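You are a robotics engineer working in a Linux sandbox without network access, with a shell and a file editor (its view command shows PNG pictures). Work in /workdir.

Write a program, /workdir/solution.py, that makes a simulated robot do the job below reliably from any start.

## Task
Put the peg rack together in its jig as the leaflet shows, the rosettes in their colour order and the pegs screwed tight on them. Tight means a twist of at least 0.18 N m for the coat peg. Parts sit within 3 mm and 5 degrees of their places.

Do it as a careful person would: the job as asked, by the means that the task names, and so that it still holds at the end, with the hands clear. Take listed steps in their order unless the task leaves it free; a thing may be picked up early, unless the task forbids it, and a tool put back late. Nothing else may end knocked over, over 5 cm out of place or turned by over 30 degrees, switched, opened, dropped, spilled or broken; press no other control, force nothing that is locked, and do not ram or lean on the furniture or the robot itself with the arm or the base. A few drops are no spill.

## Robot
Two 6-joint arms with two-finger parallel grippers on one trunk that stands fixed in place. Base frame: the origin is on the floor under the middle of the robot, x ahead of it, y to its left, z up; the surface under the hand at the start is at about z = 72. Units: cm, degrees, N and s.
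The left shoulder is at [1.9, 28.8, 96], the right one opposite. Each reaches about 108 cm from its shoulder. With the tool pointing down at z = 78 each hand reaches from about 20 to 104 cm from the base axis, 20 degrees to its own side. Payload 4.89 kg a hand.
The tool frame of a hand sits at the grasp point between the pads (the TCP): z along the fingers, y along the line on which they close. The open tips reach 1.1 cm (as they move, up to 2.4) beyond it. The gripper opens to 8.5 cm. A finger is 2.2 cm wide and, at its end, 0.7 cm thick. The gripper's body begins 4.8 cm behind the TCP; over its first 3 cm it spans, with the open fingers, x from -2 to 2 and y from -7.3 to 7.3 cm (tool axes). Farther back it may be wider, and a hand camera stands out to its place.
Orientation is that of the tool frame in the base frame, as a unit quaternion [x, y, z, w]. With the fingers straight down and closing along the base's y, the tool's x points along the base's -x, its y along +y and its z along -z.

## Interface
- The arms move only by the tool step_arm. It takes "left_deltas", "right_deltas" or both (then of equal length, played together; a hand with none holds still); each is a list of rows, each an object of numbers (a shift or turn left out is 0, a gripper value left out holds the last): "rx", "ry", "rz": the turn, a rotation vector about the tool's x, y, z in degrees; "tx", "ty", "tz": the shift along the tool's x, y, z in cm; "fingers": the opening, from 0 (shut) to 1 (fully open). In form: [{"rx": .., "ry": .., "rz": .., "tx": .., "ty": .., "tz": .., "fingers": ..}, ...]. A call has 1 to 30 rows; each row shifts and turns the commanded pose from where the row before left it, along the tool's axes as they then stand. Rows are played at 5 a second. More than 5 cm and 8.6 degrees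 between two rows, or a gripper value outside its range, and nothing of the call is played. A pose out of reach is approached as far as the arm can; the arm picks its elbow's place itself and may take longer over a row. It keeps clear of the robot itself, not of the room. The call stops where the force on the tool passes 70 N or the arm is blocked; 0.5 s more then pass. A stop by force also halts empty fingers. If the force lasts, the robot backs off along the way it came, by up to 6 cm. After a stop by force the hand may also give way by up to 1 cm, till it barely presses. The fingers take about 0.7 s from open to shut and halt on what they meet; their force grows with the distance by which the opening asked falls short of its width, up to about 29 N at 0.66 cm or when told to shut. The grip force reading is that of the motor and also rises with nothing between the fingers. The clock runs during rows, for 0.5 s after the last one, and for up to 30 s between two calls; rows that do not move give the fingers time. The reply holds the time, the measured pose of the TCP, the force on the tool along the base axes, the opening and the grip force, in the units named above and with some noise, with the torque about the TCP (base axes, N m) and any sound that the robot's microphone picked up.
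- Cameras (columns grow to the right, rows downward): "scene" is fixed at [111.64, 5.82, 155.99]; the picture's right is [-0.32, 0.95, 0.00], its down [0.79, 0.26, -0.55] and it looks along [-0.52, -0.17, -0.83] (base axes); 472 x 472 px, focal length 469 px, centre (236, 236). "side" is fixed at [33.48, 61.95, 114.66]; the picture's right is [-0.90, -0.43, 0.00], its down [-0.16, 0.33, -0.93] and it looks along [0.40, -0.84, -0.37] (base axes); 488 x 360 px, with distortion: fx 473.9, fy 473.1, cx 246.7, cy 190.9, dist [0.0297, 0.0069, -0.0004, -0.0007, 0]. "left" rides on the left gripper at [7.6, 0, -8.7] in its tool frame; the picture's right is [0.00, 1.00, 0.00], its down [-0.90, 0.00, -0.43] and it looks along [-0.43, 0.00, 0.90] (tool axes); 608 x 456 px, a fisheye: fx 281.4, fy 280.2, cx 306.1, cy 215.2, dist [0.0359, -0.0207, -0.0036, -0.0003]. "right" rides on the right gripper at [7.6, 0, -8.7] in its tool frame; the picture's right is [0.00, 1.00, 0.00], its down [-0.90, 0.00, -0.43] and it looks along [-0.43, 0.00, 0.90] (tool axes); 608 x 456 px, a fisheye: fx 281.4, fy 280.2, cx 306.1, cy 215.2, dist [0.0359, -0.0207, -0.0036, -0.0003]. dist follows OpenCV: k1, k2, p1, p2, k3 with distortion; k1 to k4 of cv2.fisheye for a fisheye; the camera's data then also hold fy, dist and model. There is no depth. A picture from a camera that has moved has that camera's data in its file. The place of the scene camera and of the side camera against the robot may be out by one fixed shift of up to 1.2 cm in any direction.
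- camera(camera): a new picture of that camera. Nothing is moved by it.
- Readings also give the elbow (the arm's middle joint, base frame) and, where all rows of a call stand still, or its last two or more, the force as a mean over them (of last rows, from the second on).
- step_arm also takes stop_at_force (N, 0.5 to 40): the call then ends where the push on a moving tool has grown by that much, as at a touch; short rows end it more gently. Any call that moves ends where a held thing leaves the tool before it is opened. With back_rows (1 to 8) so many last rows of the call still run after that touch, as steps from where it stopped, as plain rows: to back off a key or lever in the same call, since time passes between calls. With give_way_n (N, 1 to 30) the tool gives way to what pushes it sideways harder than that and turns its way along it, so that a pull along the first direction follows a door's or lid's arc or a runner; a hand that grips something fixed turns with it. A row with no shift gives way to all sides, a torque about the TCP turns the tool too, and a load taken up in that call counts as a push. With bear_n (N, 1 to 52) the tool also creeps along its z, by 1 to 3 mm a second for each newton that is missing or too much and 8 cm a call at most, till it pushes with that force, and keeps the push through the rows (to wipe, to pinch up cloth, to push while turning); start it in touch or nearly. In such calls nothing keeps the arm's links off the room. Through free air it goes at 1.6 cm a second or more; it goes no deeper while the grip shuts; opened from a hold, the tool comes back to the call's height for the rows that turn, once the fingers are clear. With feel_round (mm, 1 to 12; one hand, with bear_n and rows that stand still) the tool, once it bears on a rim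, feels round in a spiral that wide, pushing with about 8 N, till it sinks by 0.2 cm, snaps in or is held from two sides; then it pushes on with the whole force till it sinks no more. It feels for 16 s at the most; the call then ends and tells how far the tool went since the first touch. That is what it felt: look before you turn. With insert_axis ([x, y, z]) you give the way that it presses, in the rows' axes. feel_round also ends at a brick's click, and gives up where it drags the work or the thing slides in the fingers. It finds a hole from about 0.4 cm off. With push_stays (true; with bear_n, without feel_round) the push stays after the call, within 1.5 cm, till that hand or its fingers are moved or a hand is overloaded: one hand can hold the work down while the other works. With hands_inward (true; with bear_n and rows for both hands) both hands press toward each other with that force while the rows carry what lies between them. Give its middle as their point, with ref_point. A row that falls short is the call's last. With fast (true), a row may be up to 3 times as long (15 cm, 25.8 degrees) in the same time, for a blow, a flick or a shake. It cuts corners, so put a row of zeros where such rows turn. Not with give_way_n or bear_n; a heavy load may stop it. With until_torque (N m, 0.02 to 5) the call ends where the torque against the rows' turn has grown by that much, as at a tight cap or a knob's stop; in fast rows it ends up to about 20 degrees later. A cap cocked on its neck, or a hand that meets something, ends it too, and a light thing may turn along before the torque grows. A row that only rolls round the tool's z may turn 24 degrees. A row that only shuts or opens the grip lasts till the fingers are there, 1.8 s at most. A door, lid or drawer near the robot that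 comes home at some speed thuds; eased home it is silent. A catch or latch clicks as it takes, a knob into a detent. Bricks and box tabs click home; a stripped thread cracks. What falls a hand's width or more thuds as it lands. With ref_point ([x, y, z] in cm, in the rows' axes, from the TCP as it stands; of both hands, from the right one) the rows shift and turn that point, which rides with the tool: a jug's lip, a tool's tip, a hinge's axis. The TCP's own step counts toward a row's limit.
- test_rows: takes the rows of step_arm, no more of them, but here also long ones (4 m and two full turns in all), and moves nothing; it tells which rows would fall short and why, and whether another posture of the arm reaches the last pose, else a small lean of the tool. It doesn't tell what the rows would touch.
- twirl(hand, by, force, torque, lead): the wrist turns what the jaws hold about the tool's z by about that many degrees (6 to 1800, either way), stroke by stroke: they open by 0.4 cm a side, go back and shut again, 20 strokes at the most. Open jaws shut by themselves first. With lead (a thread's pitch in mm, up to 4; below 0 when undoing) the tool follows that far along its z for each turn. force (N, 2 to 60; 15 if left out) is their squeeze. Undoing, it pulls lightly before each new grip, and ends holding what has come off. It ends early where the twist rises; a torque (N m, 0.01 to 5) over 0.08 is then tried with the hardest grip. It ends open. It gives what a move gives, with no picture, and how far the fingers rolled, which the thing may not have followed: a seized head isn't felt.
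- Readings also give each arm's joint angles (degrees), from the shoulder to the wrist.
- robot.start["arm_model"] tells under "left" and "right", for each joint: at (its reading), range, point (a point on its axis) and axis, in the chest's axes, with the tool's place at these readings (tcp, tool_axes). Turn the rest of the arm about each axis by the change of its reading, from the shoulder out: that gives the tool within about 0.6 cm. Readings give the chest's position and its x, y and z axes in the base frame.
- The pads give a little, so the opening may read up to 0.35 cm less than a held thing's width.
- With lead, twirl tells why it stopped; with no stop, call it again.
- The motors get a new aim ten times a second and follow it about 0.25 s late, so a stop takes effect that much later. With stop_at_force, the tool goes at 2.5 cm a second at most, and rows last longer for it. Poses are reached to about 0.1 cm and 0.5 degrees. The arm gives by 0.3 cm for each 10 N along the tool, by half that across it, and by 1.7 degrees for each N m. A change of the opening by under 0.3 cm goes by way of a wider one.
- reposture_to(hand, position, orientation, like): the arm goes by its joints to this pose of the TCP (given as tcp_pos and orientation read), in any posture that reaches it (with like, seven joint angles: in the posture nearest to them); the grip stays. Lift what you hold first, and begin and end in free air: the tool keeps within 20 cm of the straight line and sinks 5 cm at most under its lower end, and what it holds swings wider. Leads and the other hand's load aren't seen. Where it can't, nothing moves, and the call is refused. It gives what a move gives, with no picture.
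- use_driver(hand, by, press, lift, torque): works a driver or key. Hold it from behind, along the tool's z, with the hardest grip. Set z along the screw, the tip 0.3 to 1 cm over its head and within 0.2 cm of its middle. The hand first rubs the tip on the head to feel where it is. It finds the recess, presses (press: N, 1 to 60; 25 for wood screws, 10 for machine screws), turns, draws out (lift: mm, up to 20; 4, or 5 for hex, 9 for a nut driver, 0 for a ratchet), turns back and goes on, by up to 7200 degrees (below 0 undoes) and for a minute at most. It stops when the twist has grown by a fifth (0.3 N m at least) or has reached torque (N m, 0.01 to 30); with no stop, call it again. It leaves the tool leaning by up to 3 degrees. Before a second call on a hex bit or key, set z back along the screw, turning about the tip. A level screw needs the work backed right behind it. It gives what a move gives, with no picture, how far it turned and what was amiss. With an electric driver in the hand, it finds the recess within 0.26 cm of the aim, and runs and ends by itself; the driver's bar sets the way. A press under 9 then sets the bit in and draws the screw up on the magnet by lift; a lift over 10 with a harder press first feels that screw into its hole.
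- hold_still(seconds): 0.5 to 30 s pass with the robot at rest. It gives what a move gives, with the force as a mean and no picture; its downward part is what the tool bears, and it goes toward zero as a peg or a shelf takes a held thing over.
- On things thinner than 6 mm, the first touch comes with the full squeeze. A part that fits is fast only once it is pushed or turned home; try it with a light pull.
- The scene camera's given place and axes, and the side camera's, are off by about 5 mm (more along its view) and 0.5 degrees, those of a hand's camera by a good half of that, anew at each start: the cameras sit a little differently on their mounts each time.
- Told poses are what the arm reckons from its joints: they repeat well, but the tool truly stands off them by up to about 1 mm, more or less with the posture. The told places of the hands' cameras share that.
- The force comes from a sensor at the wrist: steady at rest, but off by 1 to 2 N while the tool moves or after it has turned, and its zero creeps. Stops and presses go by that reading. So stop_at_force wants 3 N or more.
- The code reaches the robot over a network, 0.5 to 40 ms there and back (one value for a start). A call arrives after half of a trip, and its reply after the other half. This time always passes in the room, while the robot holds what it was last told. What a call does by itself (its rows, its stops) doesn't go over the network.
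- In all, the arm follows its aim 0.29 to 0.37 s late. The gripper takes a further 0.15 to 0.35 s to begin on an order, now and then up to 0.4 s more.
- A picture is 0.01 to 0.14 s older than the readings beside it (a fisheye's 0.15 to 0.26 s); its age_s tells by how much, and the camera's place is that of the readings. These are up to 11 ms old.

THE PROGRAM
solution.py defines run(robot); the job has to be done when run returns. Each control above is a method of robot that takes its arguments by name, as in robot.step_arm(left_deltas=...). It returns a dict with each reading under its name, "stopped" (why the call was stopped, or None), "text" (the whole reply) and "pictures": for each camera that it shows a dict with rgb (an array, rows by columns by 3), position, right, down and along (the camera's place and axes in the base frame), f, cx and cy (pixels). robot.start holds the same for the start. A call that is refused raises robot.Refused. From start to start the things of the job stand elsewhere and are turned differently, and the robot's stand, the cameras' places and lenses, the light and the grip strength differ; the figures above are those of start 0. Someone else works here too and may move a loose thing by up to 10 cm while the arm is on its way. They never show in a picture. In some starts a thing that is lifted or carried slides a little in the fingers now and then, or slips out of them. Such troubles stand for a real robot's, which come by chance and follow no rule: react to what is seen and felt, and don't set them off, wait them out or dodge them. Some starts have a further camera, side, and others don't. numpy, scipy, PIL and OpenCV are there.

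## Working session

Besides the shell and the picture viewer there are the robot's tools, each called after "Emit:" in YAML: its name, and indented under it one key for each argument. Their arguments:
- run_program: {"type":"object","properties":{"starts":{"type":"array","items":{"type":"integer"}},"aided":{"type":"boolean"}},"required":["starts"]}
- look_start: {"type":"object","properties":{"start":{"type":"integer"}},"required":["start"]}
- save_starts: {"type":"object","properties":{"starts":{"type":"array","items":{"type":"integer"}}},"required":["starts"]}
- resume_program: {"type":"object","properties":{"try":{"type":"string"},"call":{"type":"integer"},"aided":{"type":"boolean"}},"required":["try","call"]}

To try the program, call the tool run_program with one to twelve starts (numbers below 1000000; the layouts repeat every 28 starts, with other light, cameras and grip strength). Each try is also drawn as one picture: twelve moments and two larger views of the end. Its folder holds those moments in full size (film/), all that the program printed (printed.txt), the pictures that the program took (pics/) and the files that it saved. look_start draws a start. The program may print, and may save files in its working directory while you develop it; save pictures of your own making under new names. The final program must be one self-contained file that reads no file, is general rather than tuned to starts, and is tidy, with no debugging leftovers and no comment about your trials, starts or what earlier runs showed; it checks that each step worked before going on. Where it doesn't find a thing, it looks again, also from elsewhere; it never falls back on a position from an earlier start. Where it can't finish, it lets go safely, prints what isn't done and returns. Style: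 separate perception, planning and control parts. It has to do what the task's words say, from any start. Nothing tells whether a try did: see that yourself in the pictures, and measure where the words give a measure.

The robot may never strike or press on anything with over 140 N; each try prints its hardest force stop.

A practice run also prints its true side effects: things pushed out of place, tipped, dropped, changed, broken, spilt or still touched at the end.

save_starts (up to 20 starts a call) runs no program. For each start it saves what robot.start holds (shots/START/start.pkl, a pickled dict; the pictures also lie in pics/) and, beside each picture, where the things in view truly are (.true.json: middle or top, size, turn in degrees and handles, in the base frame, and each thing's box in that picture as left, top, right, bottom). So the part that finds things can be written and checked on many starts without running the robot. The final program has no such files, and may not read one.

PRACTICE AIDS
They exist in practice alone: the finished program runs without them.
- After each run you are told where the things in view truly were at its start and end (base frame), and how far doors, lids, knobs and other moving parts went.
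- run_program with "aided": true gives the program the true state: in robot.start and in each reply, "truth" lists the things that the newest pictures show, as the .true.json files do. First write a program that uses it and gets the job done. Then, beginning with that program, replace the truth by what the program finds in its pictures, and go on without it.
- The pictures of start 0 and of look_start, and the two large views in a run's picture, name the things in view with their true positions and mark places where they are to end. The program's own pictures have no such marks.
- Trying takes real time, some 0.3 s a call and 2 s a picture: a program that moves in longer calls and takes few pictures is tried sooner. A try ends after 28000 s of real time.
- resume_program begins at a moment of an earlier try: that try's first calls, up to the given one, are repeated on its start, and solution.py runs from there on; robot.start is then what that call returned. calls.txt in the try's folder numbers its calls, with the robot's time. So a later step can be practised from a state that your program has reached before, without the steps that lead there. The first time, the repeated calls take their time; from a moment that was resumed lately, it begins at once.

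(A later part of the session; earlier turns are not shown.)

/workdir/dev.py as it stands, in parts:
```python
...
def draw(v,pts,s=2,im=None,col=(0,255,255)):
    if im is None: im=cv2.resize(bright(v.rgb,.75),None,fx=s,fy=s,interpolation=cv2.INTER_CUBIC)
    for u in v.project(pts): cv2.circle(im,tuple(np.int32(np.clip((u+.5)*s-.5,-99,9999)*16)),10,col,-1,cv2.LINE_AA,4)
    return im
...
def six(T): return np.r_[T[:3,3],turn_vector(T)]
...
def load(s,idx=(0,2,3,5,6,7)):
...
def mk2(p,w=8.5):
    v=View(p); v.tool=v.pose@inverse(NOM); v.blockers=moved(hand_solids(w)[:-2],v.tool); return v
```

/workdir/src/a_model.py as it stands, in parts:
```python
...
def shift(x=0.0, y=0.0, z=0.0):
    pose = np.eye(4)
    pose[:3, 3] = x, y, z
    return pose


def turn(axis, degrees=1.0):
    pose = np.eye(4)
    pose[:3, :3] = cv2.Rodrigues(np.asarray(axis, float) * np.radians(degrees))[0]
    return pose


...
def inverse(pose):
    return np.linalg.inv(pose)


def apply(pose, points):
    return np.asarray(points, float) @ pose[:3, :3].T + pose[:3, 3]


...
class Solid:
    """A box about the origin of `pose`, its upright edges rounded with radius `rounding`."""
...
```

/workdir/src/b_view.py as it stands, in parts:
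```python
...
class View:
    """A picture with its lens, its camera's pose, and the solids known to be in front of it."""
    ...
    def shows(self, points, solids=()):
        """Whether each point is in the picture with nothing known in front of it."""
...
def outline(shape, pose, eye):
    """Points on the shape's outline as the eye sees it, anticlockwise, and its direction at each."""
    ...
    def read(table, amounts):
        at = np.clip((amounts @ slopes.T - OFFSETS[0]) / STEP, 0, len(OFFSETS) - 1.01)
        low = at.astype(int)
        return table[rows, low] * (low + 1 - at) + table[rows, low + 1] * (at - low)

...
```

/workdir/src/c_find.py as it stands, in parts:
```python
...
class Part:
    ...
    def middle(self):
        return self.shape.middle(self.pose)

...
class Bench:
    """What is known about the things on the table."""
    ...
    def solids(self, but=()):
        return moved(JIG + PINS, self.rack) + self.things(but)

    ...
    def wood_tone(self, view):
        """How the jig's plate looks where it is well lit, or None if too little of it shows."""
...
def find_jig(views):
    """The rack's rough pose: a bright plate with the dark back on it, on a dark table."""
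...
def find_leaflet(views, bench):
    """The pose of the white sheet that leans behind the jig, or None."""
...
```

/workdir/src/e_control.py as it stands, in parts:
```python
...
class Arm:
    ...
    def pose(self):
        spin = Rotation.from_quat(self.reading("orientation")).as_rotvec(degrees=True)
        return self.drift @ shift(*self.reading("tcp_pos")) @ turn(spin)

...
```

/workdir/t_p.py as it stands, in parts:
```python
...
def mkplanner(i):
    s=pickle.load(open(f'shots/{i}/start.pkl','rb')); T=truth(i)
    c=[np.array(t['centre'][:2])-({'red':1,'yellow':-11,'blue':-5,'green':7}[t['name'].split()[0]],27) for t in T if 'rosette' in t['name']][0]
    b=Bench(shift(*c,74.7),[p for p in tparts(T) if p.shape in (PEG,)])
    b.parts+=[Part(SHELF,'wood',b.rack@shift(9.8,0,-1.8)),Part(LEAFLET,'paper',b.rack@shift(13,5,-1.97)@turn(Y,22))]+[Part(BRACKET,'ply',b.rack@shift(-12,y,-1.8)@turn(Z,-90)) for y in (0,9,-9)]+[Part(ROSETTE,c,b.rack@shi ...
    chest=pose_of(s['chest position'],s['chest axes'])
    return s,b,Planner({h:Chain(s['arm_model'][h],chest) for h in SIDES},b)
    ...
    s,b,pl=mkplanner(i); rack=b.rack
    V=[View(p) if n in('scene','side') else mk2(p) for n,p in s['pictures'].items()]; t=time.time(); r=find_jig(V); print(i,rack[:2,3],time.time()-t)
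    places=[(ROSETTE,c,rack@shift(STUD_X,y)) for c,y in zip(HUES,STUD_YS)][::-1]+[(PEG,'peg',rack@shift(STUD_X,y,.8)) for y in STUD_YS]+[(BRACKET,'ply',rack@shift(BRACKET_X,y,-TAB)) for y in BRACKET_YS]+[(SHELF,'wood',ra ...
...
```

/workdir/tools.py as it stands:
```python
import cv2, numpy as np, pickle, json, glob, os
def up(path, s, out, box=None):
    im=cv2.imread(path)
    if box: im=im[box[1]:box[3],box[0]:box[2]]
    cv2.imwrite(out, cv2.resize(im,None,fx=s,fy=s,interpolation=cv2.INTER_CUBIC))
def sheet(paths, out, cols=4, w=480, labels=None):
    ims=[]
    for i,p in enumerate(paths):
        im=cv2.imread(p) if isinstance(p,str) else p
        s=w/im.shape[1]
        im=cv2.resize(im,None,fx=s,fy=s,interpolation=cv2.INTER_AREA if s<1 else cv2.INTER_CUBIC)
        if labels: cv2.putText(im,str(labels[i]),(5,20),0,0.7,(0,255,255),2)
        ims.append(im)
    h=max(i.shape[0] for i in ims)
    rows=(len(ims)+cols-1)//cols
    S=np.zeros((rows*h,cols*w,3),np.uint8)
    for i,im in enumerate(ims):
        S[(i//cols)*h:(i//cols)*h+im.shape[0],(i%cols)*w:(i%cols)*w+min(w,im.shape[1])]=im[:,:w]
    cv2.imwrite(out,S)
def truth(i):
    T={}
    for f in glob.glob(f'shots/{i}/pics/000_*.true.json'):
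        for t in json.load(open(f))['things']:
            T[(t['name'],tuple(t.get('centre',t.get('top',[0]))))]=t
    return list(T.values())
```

View /workdir/runs/011_start12/film.png

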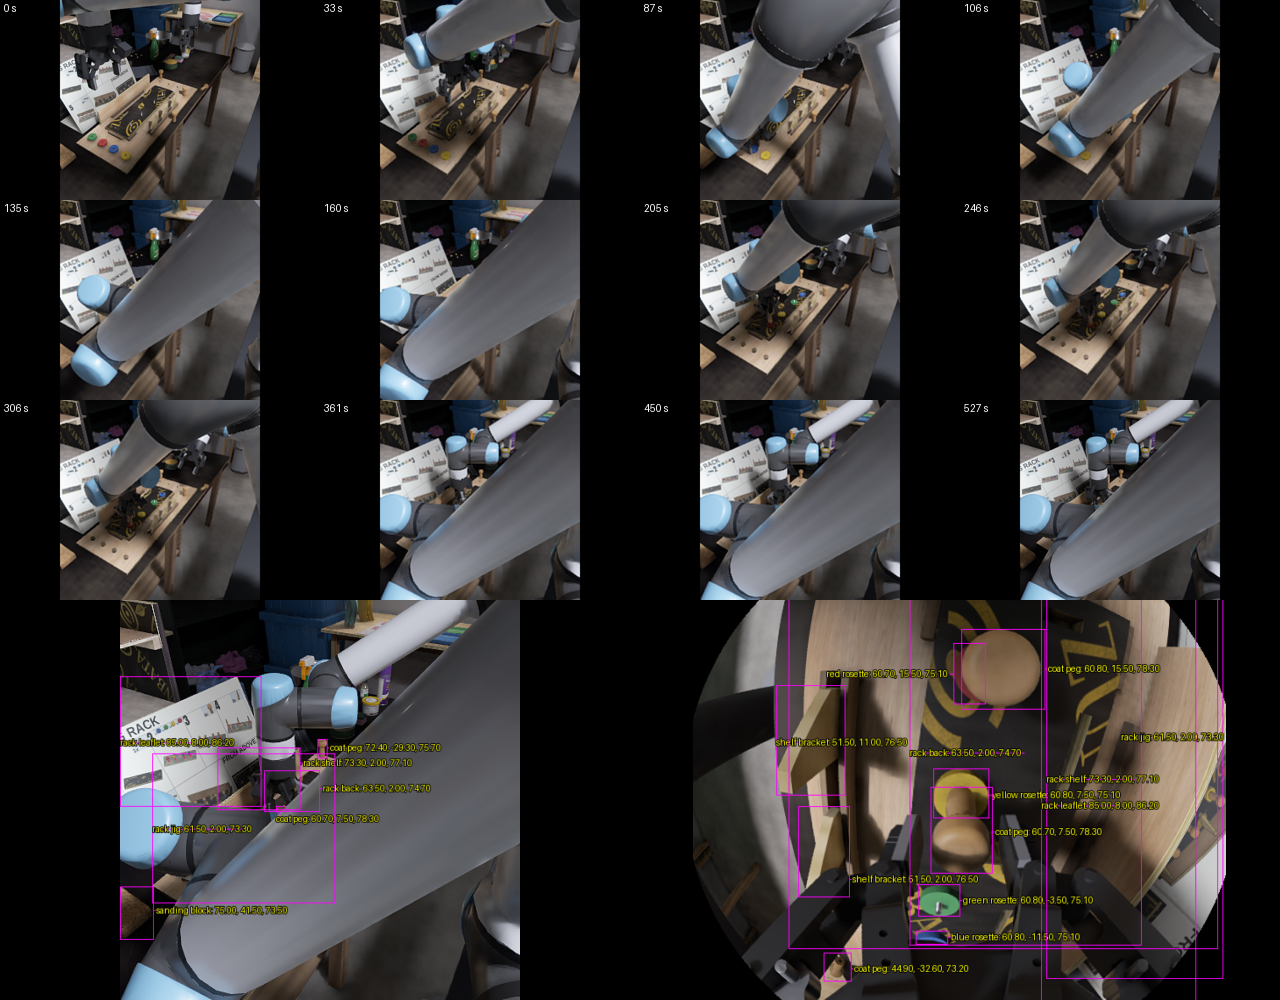

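```bash
cd /workdir && ls runs; grep -l -i "strokes" runs/*/printed.txt; for f in $(grep -l -i "strokes" runs/00*/printed.txt | head -4); do echo == $f; grep -i "strokes" $f | cut -c1-330 | head -8; done
```

```text
003_start21
004_start0
005_start0
006_start12
006_start22
006_start48
006_start5
006_start51
006_start54
007_start0
007_start15
007_start19
007_start27
008_start0
009_start0
010_start0
010_start12
010_start22
010_start3
011_start12
runs/007_start0/printed.txt
runs/009_start0/printed.txt
runs/011_start12/printed.txt
== runs/007_start0/printed.txt
>> twirl clock: 77.2 | tcp_pos: [70.64, -21.61, 81.52] | orientation: [-0.001, 1.0, 0.002, 0.007] | contact_force: [-0.4, -0.1, -0.5] | mean force: [-0.15, -0.07, -0.48] | moment: [-0.01, -0.04, 0.01] | grip_width: 4.08 | gripper_force: 0.0 | fingers rolled: 360.0 | strokes: 4
>> twirl clock: 109.0 | tcp_pos: [70.67, -21.62, 81.43] | orientation: [-0.002, 1.0, 0.01, 0.006] | contact_force: [-0.5, 0.0, -0.7] | mean force: [-0.58, 0.21, -0.56] | moment: [-0.01, -0.09, 0.01] | grip_width: 4.08 | gripper_force: 0.0 | fingers rolled: 360.0 | strokes: 4
>> twirl clock: 140.3 | tcp_pos: [70.76, -21.67, 81.38] | orientation: [0.0, 1.0, 0.017, 0.006] | contact_force: [-0.4, -0.3, -0.7] | mean force: [-0.58, -0.01, -0.54] | moment: [0.04, -0.07, -0.01] | grip_width: 4.08 | gripper_force: 0.0 | fingers rolled: 360.0 | strokes: 4
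>> twirl clock: 172.6 | tcp_pos: [70.71, -21.68, 81.34] | orientation: [-0.002, 1.0, 0.022, 0.004] | contact_force: [-0.6, -0.2, 0.2] | mean force: [-0.68, -0.3, -0.05] | moment: [-0.01, -0.08, -0.01] | grip_width: 4.13 | gripper_force: 0.1 | fingers rolled: 360.0 | strokes: 4
== runs/009_start0/printed.txt
twirl 131.8 27.0 [ 70.78 -21.56  80.88] 4.08 m [-0.49 -0.14 -0.06] f [ 0.4  4.6 -6.2] ['fingers rolled: 1.0', 'strokes: 2', 'stopped: the twist at the wrist rose to the torque asked for']
twirl 144.7 31.0 [ 70.75 -21.55  80.9 ] 4.08 m [-0.55 -0.11 -0.08] f [ 0.7  5.  -6. ] ['fingers rolled: 0.0', 'strokes: 2', 'stopped: the twist at the wrist rose to the torque asked for']
twirl 154.1 121.1 [ 70.68 -21.61  80.89] 4.08 m [-0.81 -0.22 -0.15] f [ 0.6  7.5 -8.9] ['fingers rolled: 90.0', 'strokes: 2']
```

```bash
cd /workdir && cat >> dev.py <<'E'
SH={s.name:s for s in (ROSETTE,PEG,BRACKET,SHELF,LEAFLET)}
def logof(run): return pickle.load(open(f'runs/{run}/log.pkl','rb'))
def entry(e):
    b=Bench(e['rack'],[Part(SH[n],c,p,f) for n,c,p,f in e['parts']]); v=None
    if e['view']:
        w=e['view']; v=View({**w['lens'],'rgb':cv2.imdecode(w['png'],1)}); v.pose=w['pose']; v.wood=w['wood']; v.blockers=[Solid(*s) for s in w['blockers']]
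    return b,v
def overlay(b,v,s=2):
    im=None
    for p in b.parts:
        if p.pose is not None:
            P,_=outline(p.shape,p.pose,v.pose[:3,3]); im=draw(v,P[v.shows(P,b.solids(but=[p]))],s,im)
    for r,z in((BACK,0),(PLATE,PLATE_Z)):
        P=apply(b.rack,rim(r,z,.8)[0]); im=draw(v,P[v.shows(P,b.solids())],s,im,(255,0,255))
    return draw(v,apply(b.rack,[(STUD_X,y,STUD_TOP) for y in STUD_YS]),s,im,(255,0,0))
E
cat > lt.py <<'E'
exec(open('dev.py').read())
L=logof(sys.argv[1]); a,b_=map(int,sys.argv[2:4]); pat=sys.argv[4:] 
for e in L:
    if a<=e['n']<=b_ and e['truth']:
        print(e['n'],e['tag'],'rack',e['rack'][:3,3],*[f"{t['name'].split()[-1 if 'ros' not in t['name'] else 0]} {t['centre']} y{t['yaw']:.0f} t{t['tilt']}" for t in e['truth'] if any(p in t['name'] for p in pat) and (t['centre'][2]>76 or 'peg' not in t['name'])])
E
python3 lt.py 010_start22 100 330 back peg green yellow | cut -c1-330 | awk 'NR%1==0' | head -24
```

```text
103 look rack [63.53  6.93 74.71] yellow [60.7, 12.6, 75.1] y-93 t0 green [60.7, 1.5, 75.1] y-90 t0 peg [60.7, 20.3, 80.9] y77 t1 back [63.5, 7.0, 74.7] y-90 t0
104 look rack [63.53  6.93 74.71] yellow [60.7, 12.6, 75.1] y-93 t0 green [60.7, 1.5, 75.1] y-90 t0 peg [60.7, 20.3, 80.9] y77 t1 back [63.5, 7.0, 74.7] y-90 t0
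187 look rack [63.53  6.93 74.71] yellow [60.8, 13.6, 79.2] y-93 t9 green [60.8, 2.6, 77.5] y-90 t9 peg [60.8, 20.9, 83.7] y69 t9 back [63.6, 8.1, 78.0] y-90 t9
191 look rack [63.53  6.93 74.71] yellow [60.5, 12.5, 75.4] y-92 t6 green [60.5, 1.5, 75.4] y-91 t6 peg [60.3, 20.5, 78.7] y70 t6 back [63.4, 7.0, 75.3] y-90 t6
197 look rack [63.53  6.93 74.71] yellow [60.5, 12.5, 75.4] y-92 t6 green [60.5, 1.5, 75.4] y-91 t6 peg [60.3, 20.5, 78.7] y70 t6 peg [60.4, 12.5, 80.9] y-3 t1 back [63.4, 7.0, 75.3] y-90 t6
198 look rack [63.53  6.93 74.71] yellow [60.5, 12.5, 75.4] y-92 t6 green [60.5, 1.5, 75.4] y-91 t6 peg [60.3, 20.5, 78.7] y70 t6 peg [60.4, 12.5, 80.9] y-3 t1 back [63.4, 7.0, 75.3] y-90 t6
282 look rack [63.53  6.93 74.71] yellow [61.6, 13.3, 81.0] y-110 t14 green [58.3, 3.0, 78.8] y-108 t14 peg [63.4, 20.3, 85.7] y52 t14 peg [61.0, 12.8, 84.2] y-151 t13 back [62.7, 7.3, 79.8] y-108 t14
286 look rack [63.53  6.93 74.71] yellow [60.0, 10.3, 76.7] y-106 t3 green [57.2, -0.3, 76.7] y-105 t3 peg [62.1, 18.1, 80.0] y56 t3 peg [60.2, 10.3, 80.1] y-145 t3 back [61.3, 4.4, 76.2] y-104 t3
292 look rack [63.53  6.93 74.71] yellow [60.0, 10.3, 76.7] y-106 t3 green [57.2, -0.3, 76.7] y-105 t3 peg [62.1, 18.1, 80.0] y56 t3 peg [60.6, 1.6, 81.1] y46 t1 peg [60.2, 10.3, 80.1] y-145 t3 back [61.3, 4.4, 76.2] y-104 t3
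293 look rack [63.53  6.93 74.71] yellow [60.0, 10.3, 76.7] y-106 t3 green [57.2, -0.3, 76.7] y-105 t3 peg [62.1, 18.1, 80.0] y56 t3 peg [60.6, 1.6, 81.1] y46 t1 peg [60.2, 10.3, 80.1] y-145 t3 back [61.3, 4.4, 76.2] y-104 t3
300 trouble rack [63.53  6.93 74.71] yellow [60.0, 10.3, 76.7] y-106 t3 green [57.2, -0.3, 76.7] y-105 t3 peg [62.1, 18.1, 80.0] y56 t3 peg [60.6, 1.6, 81.1] y46 t1 peg [60.2, 10.3, 80.1] y-145 t3 back [61.3, 4.4, 76.2] y-104 t3
305 look rack [63.53  6.93 74.71] yellow [60.0, 10.3, 76.7] y-106 t3 green [57.2, -0.3, 76.7] y-105 t3 peg [62.1, 18.1, 80.0] y56 t3 peg [64.4, 1.0, 77.2] y-99 t85 peg [60.2, 10.3, 80.1] y-145 t3 back [61.3, 4.4, 76.2] y-104 t3
307 look rack [63.53  6.93 74.71] yellow [60.0, 10.3, 76.7] y-106 t3 green [57.2, -0.3, 76.7] y-105 t3 peg [62.1, 18.1, 80.0] y56 t3 peg [64.4, 1.0, 77.2] y-99 t85 peg [60.2, 10.3, 80.1] y-145 t3 back [61.3, 4.4, 76.2] y-104 t3
309 look rack [63.53  6.93 74.71] yellow [60.0, 10.3, 76.7] y-106 t3 green [57.2, -0.3, 76.7] y-105 t3 peg [62.1, 18.1, 80.0] y56 t3 peg [64.4, 1.0, 77.2] y-99 t85 peg [60.2, 10.3, 80.1] y-145 t3 back [61.3, 4.4, 76.2] y-104 t3
312 look rack [63.53  6.93 74.71] yellow [60.0, 10.3, 76.7] y-106 t3 green [57.2, -0.3, 76.7] y-105 t3 peg [62.1, 18.1, 80.0] y56 t3 peg [64.4, 1.0, 77.2] y-99 t85 peg [60.2, 10.3, 80.1] y-145 t3 back [61.3, 4.4, 76.2] y-104 t3
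318 look rack [63.53  6.93 74.71] yellow [60.0, 10.3, 76.7] y-106 t3 green [57.2, -0.3, 76.7] y-105 t3 peg [62.1, 18.1, 80.0] y56 t3 peg [64.4, 1.0, 77.2] y-99 t85 peg [60.8, 1.5, 80.8] y-31 t1 peg [60.2, 10.3, 80.1] y-145 t3 back [61.3, 4.4, 76.2] y-104 t3
319 look rack [63.53  6.93 74.71] yellow [60.0, 10.3, 76.7] y-106 t3 green [57.2, -0.3, 76.7] y-105 t3 peg [62.1, 18.1, 80.0] y56 t3 peg [64.4, 1.0, 77.2] y-99 t85 peg [60.8, 1.5, 80.8] y-31 t1 peg [60.2, 10.3, 80.1] y-145 t3 back [61.3, 4.4, 76.2] y-104 t3
325 look rack [63.53  6.93 74.71] yellow [60.1, 10.3, 76.7] y-106 t3 green [57.2, -0.3, 76.7] y-105 t3 peg [62.2, 18.1, 80.0] y56 t3 peg [61.3, 1.6, 81.1] y-33 t23 peg [60.2, 10.3, 80.1] y-145 t3 back [61.4, 4.4, 76.2] y-104 t3
326 look rack [63.53  6.93 74.71] yellow [60.1, 10.3, 76.7] y-106 t3 green [57.2, -0.3, 76.7] y-105 t3 peg [62.2, 18.1, 80.0] y56 t3 peg [61.3, 1.6, 81.1] y-33 t23 peg [60.2, 10.3, 80.1] y-145 t3 back [61.4, 4.4, 76.2] y-104 t3
326 trouble rack [63.53  6.93 74.71] yellow [60.1, 10.3, 76.7] y-106 t3 green [57.2, -0.3, 76.7] y-105 t3 peg [62.2, 18.1, 80.0] y56 t3 peg [61.3, 1.6, 81.1] y-33 t23 peg [60.2, 10.3, 80.1] y-145 t3 back [61.4, 4.4, 76.2] y-104 t3
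```

```bash
cd /workdir && cat > ov.py <<'E'
exec(open('dev.py').read())
L=logof(sys.argv[1]); ims=[]
for e in L:
    if e['n'] in map(int,sys.argv[2:]) and e['view']:
        b,v=entry(e); ims.append(overlay(b,v)[...,::-1].copy())
sheet(ims,'tmp/o.png',2,900 if len(ims)<3 else 760)
E
python3 ov.py 010_start0 280 281
```

```text
(no output)
```

View /workdir/tmp/o.png

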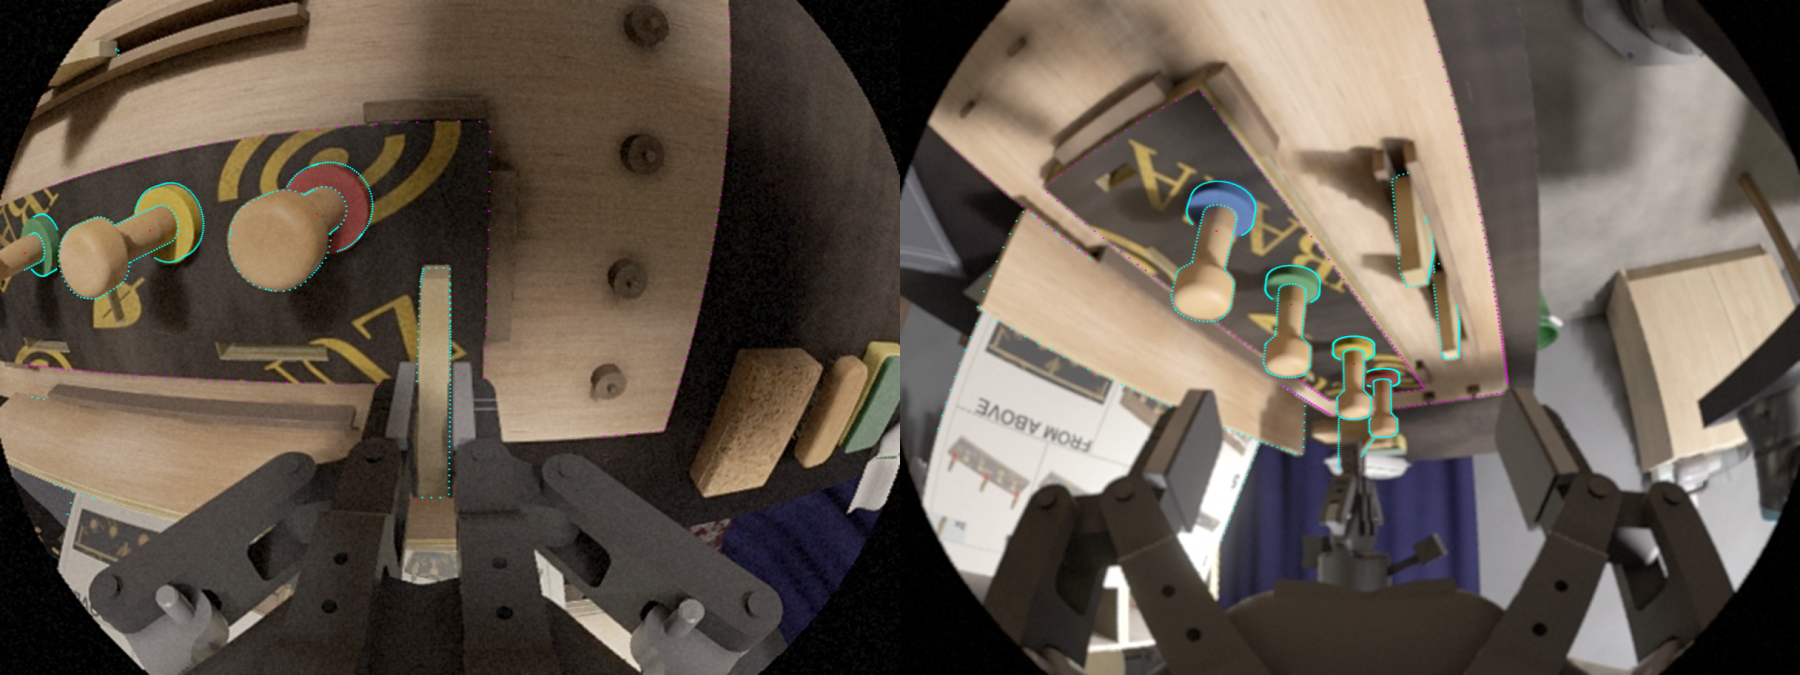

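```bash
cd /workdir && export OMP_NUM_THREADS=1; cat > t_x.py <<'E'
exec(open('t_p.py').read().split("if __name__")[0])
LF={}
def note(*a,**k): pass
for i in range(28):
    s,b,pl=mkplanner(i)
    V=[View(p) if n in('scene','side') else mk2(p) for n,p in s['pictures'].items()]
    b.parts=[p for p in b.parts if p.shape is not LEAFLET]
    for v in V:
        w=b.wood_tone(v); v.wood=w if w is not None else np.median(v.tones,(0,1))
    P=find_leaflet(V,b); LF[i]=P
    print(i,b.rack[:2,3],None if P is None else six(inverse(b.rack)@P)[:2].round(1),[np.round(np.array(t['centre'][:2])-b.rack[:2,3],1) for t in truth(i) if 'leaflet' in t['name']],[tuple(map(float,np.round(p.middle[:2]-b.rack[:2,3]))) for p in b.parts if p.shape is PEG])
pickle.dump(LF,open('tmp/lf.pkl','wb'))
E
python3 t_x.py
```

```text
0 [73.5 -8. ] [18.5  3.9] [] [(-12.0, -32.0), (1.0, -29.0), (-17.0, -24.0), (9.0, -26.0)]
1 [78.5  7. ] [15.6  6.4] [] [(8.0, -23.0), (-1.0, -27.0), (-13.0, -18.0), (20.0, -23.0)]
2 [78.5  2. ] [14.5  6.1] [] [(10.0, -31.0), (-7.0, -30.0), (-16.0, -29.0), (6.0, -41.0)]
3 [83.5  2. ] [14.1 13.2] [] [(-10.0, -20.0), (1.0, -33.0), (7.0, -29.0), (8.0, -38.0)]
4 [78.5  2. ] [18.6  6.9] [] [(-15.0, -23.0), (-4.0, -23.0), (6.0, -27.0), (10.0, -37.0)]
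5 [73.5 -3. ] None [] [(-14.0, -33.0), (-6.0, -34.0), (7.0, -26.0), (6.0, -31.0)]
6 [63.5  7. ] [17.1  7.1] [] [(-16.0, -33.0), (-8.0, -26.0), (-15.0, -21.0), (8.0, -31.0)]
7 [83.5  7. ] [17.5  4.4] [] [(-11.0, -20.0), (4.0, -23.0), (-2.0, -27.0), (6.0, -29.0)]
8 [68.5 -3. ] [12.8 13.5] [] [(-11.0, -19.0), (-9.0, -28.0), (-8.0, -33.0), (10.0, -25.0)]
9 [73.5  2. ] [17.9 11.1] [] [(-12.0, -35.0), (-10.0, -18.0), (7.0, -24.0), (18.0, -24.0)]
10 [68.5 -3. ] [16.8  6.6] [] [(3.0, -35.0), (-7.0, -32.0), (-11.0, -19.0), (10.0, -36.0)]
11 [68.5  2. ] [15.8  5.7] [] [(7.0, -28.0), (-9.0, -35.0), (-3.0, -24.0), (10.0, -24.0)]
12 [63.5  2. ] None [] [(-19.0, -35.0), (-12.0, -22.0), (-16.0, -2.0), (9.0, -31.0)]
13 [83.5 -3. ] [15.4  8.8] [] [(-12.0, -30.0), (-11.0, -22.0), (12.0, -35.0), (10.0, -24.0)]
14 [73.5 12. ] [15.7 10.4] [] [(9.0, -27.0), (-1.0, -29.0), (-15.0, -7.0), (9.0, -36.0)]
15 [73.5 -3. ] [17.3 12.1] [] [(-4.0, -28.0), (-13.0, -21.0), (1.0, -27.0), (8.0, -32.0)]
16 [78.5  7. ] None [] [(1.0, -28.0), (8.0, -28.0), (-12.0, -21.0), (10.0, -36.0)]
17 [68.5  7. ] [13.2  9.3] [] [(-15.0, -30.0), (-8.0, -24.0), (-12.0, -21.0), (8.0, -25.0)]
18 [68.5 12. ] [16.6  6.6] [] [(-13.0, -32.0), (-8.0, -30.0), (-15.0, -16.0), (9.0, -32.0)]
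19 [73.5  7. ] [14.8  7.2] [] [(2.0, -32.0), (-9.0, -31.0), (-10.0, -24.0), (11.0, -28.0)]
20 [83.5 -8. ] [15.3 12.8] [] [(-11.0, -24.0), (5.0, -35.0), (-13.0, -18.0), (7.0, -27.0)]
21 [68.5 -8. ] [16.5  8.1] [] [(-7.0, -26.0), (-16.0, -4.0), (-6.0, -35.0), (9.0, -24.0)]
22 [63.5  7. ] [17.7 10.2] [] [(-13.0, -22.0), (-10.0, -28.0), (2.0, -31.0), (16.0, -19.0)]
23 [68.5  2. ] [14.2 12.5] [array([22.7, 12.5])] [(-14.0, -26.0), (-12.0, -33.0), (-9.0, -15.0), (6.0, -38.0)]
24 [83.5 -3. ] None [] [(-10.0, -31.0), (0.0, -33.0), (-10.0, -24.0), (9.0, -28.0)]
25 [68.5  7. ] [16.8  8.8] [] [(-15.0, -22.0), (-10.0, -18.0), (-6.0, -32.0), (5.0, -23.0)]
26 [63.5 -3. ] [13.   5.5] [] [(-4.0, -30.0), (-16.0, -21.0), (3.0, -34.0), (9.0, -25.0)]
27 [73.5  2. ] [12.1  8.9] [] [(-7.0, -35.0), (-6.0, -25.0), (-10.0, -22.0), (8.0, -32.0)]
```

```bash
cd /workdir && export OMP_NUM_THREADS=1; python3 - <<'E'
s=open('t_p.py').read()
s=s.replace("    chest=pose_of","    P=pickle.load(open('tmp/lf.pkl','rb'))[i]\n    if P is not None: [p for p in b.parts if p.shape is LEAFLET][0].pose=P\n    chest=pose_of")
s=s.replace("t=time.time(); r=find_jig(V); print(i,rack[:2,3],time.time()-t)","print('L',i,rack[:2,3])")
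open('t_p.py','w').write(s)
E
python3 t_p.py 7; python3 t_p.py 1 9 22
```

```text
L 7 [83.5  7. ]
  blue rosette 1.5 left True [-5 27  2  0  0  0] [ -3 -14   2   0   0   0] 0.2
  green rosette 0.9 left True [  7  27   2   0   0 -15] [-3 -6  2  0  0  0] 0.0
  yellow rosette 0.4 left True [-11  27   2   0   0   0] [-3  6  2  0  0  0] 0.0
  red rosette 0.1 left True [ 1 27  2  0  0  0] [-3 14  2  0  0  0] 0.0
  peg 1.2 left True [-11 -20   4   0   0   0] [-3 14  6  0  0  0] 2.0
  NONE peg [  4.3 -22.8  -1.8   0.    0.    0. ]
  peg 0.3 right True [  4 -23   4   0   0   0] [-3 -6  6  0  0  0] 0.1
  peg 0.1 right True [ -2 -27   4   0   0   0] [ -3 -14   6   0   0   0] 0.0
  bracket 0.7 left True [-12   8   5   0   0 -90] [ 2 18  5  0  0  0] 0.1
  bracket 0.8 left True [-12  -1   5   0   0 -90] [2 0 5 0 0 0] 0.1
  bracket 0.7 right True [-12 -10   5   0   0 -90] [  2 -18   5   0   0   0] 0.0
  shelf 3.7 left True [ 10   4   6 -19 -19 -89] [  4   4   6 -19 -19 -89] 1.8
L 1 [78.5  7. ]
  NONE peg [ 20.  -22.6  -2.7   0.    0.    0. ]
L 9 [73.5  2. ]
  peg 6.4 right False [-12 -37   0  10 -10  90] [ -7 -24   3  18  68 -26] 3.5
L 22 [63.5  7. ]
```

```bash
cd /workdir && python3 ov.py 010_start0 365 371; python3 - <<'E'
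exec(open('dev.py').read())
R=[]
for i in list(range(28)):
    s=pickle.load(open(f'shots/{i}/start.pkl','rb'))
    for h in SIDES:
        T=shift(*s[h+'_tcp_pos'])@turn(Rotation.from_quat(s[h+'_orientation']).as_rotvec(degrees=True)); p=s['pictures'][h]
        R.append(np.r_[six(inverse(T)@View(p).pose),p['f'],p['rgb'].shape[:2]])
print(np.min(R,0),np.max(R,0))
E
```

```text
[  7.57  -0.05  -8.73 -20.13 -20.13  88.25 281.4  456.   608.  ] [  7.72   0.07  -8.6  -19.84 -19.83  88.49 281.4  456.   608.  ]
```

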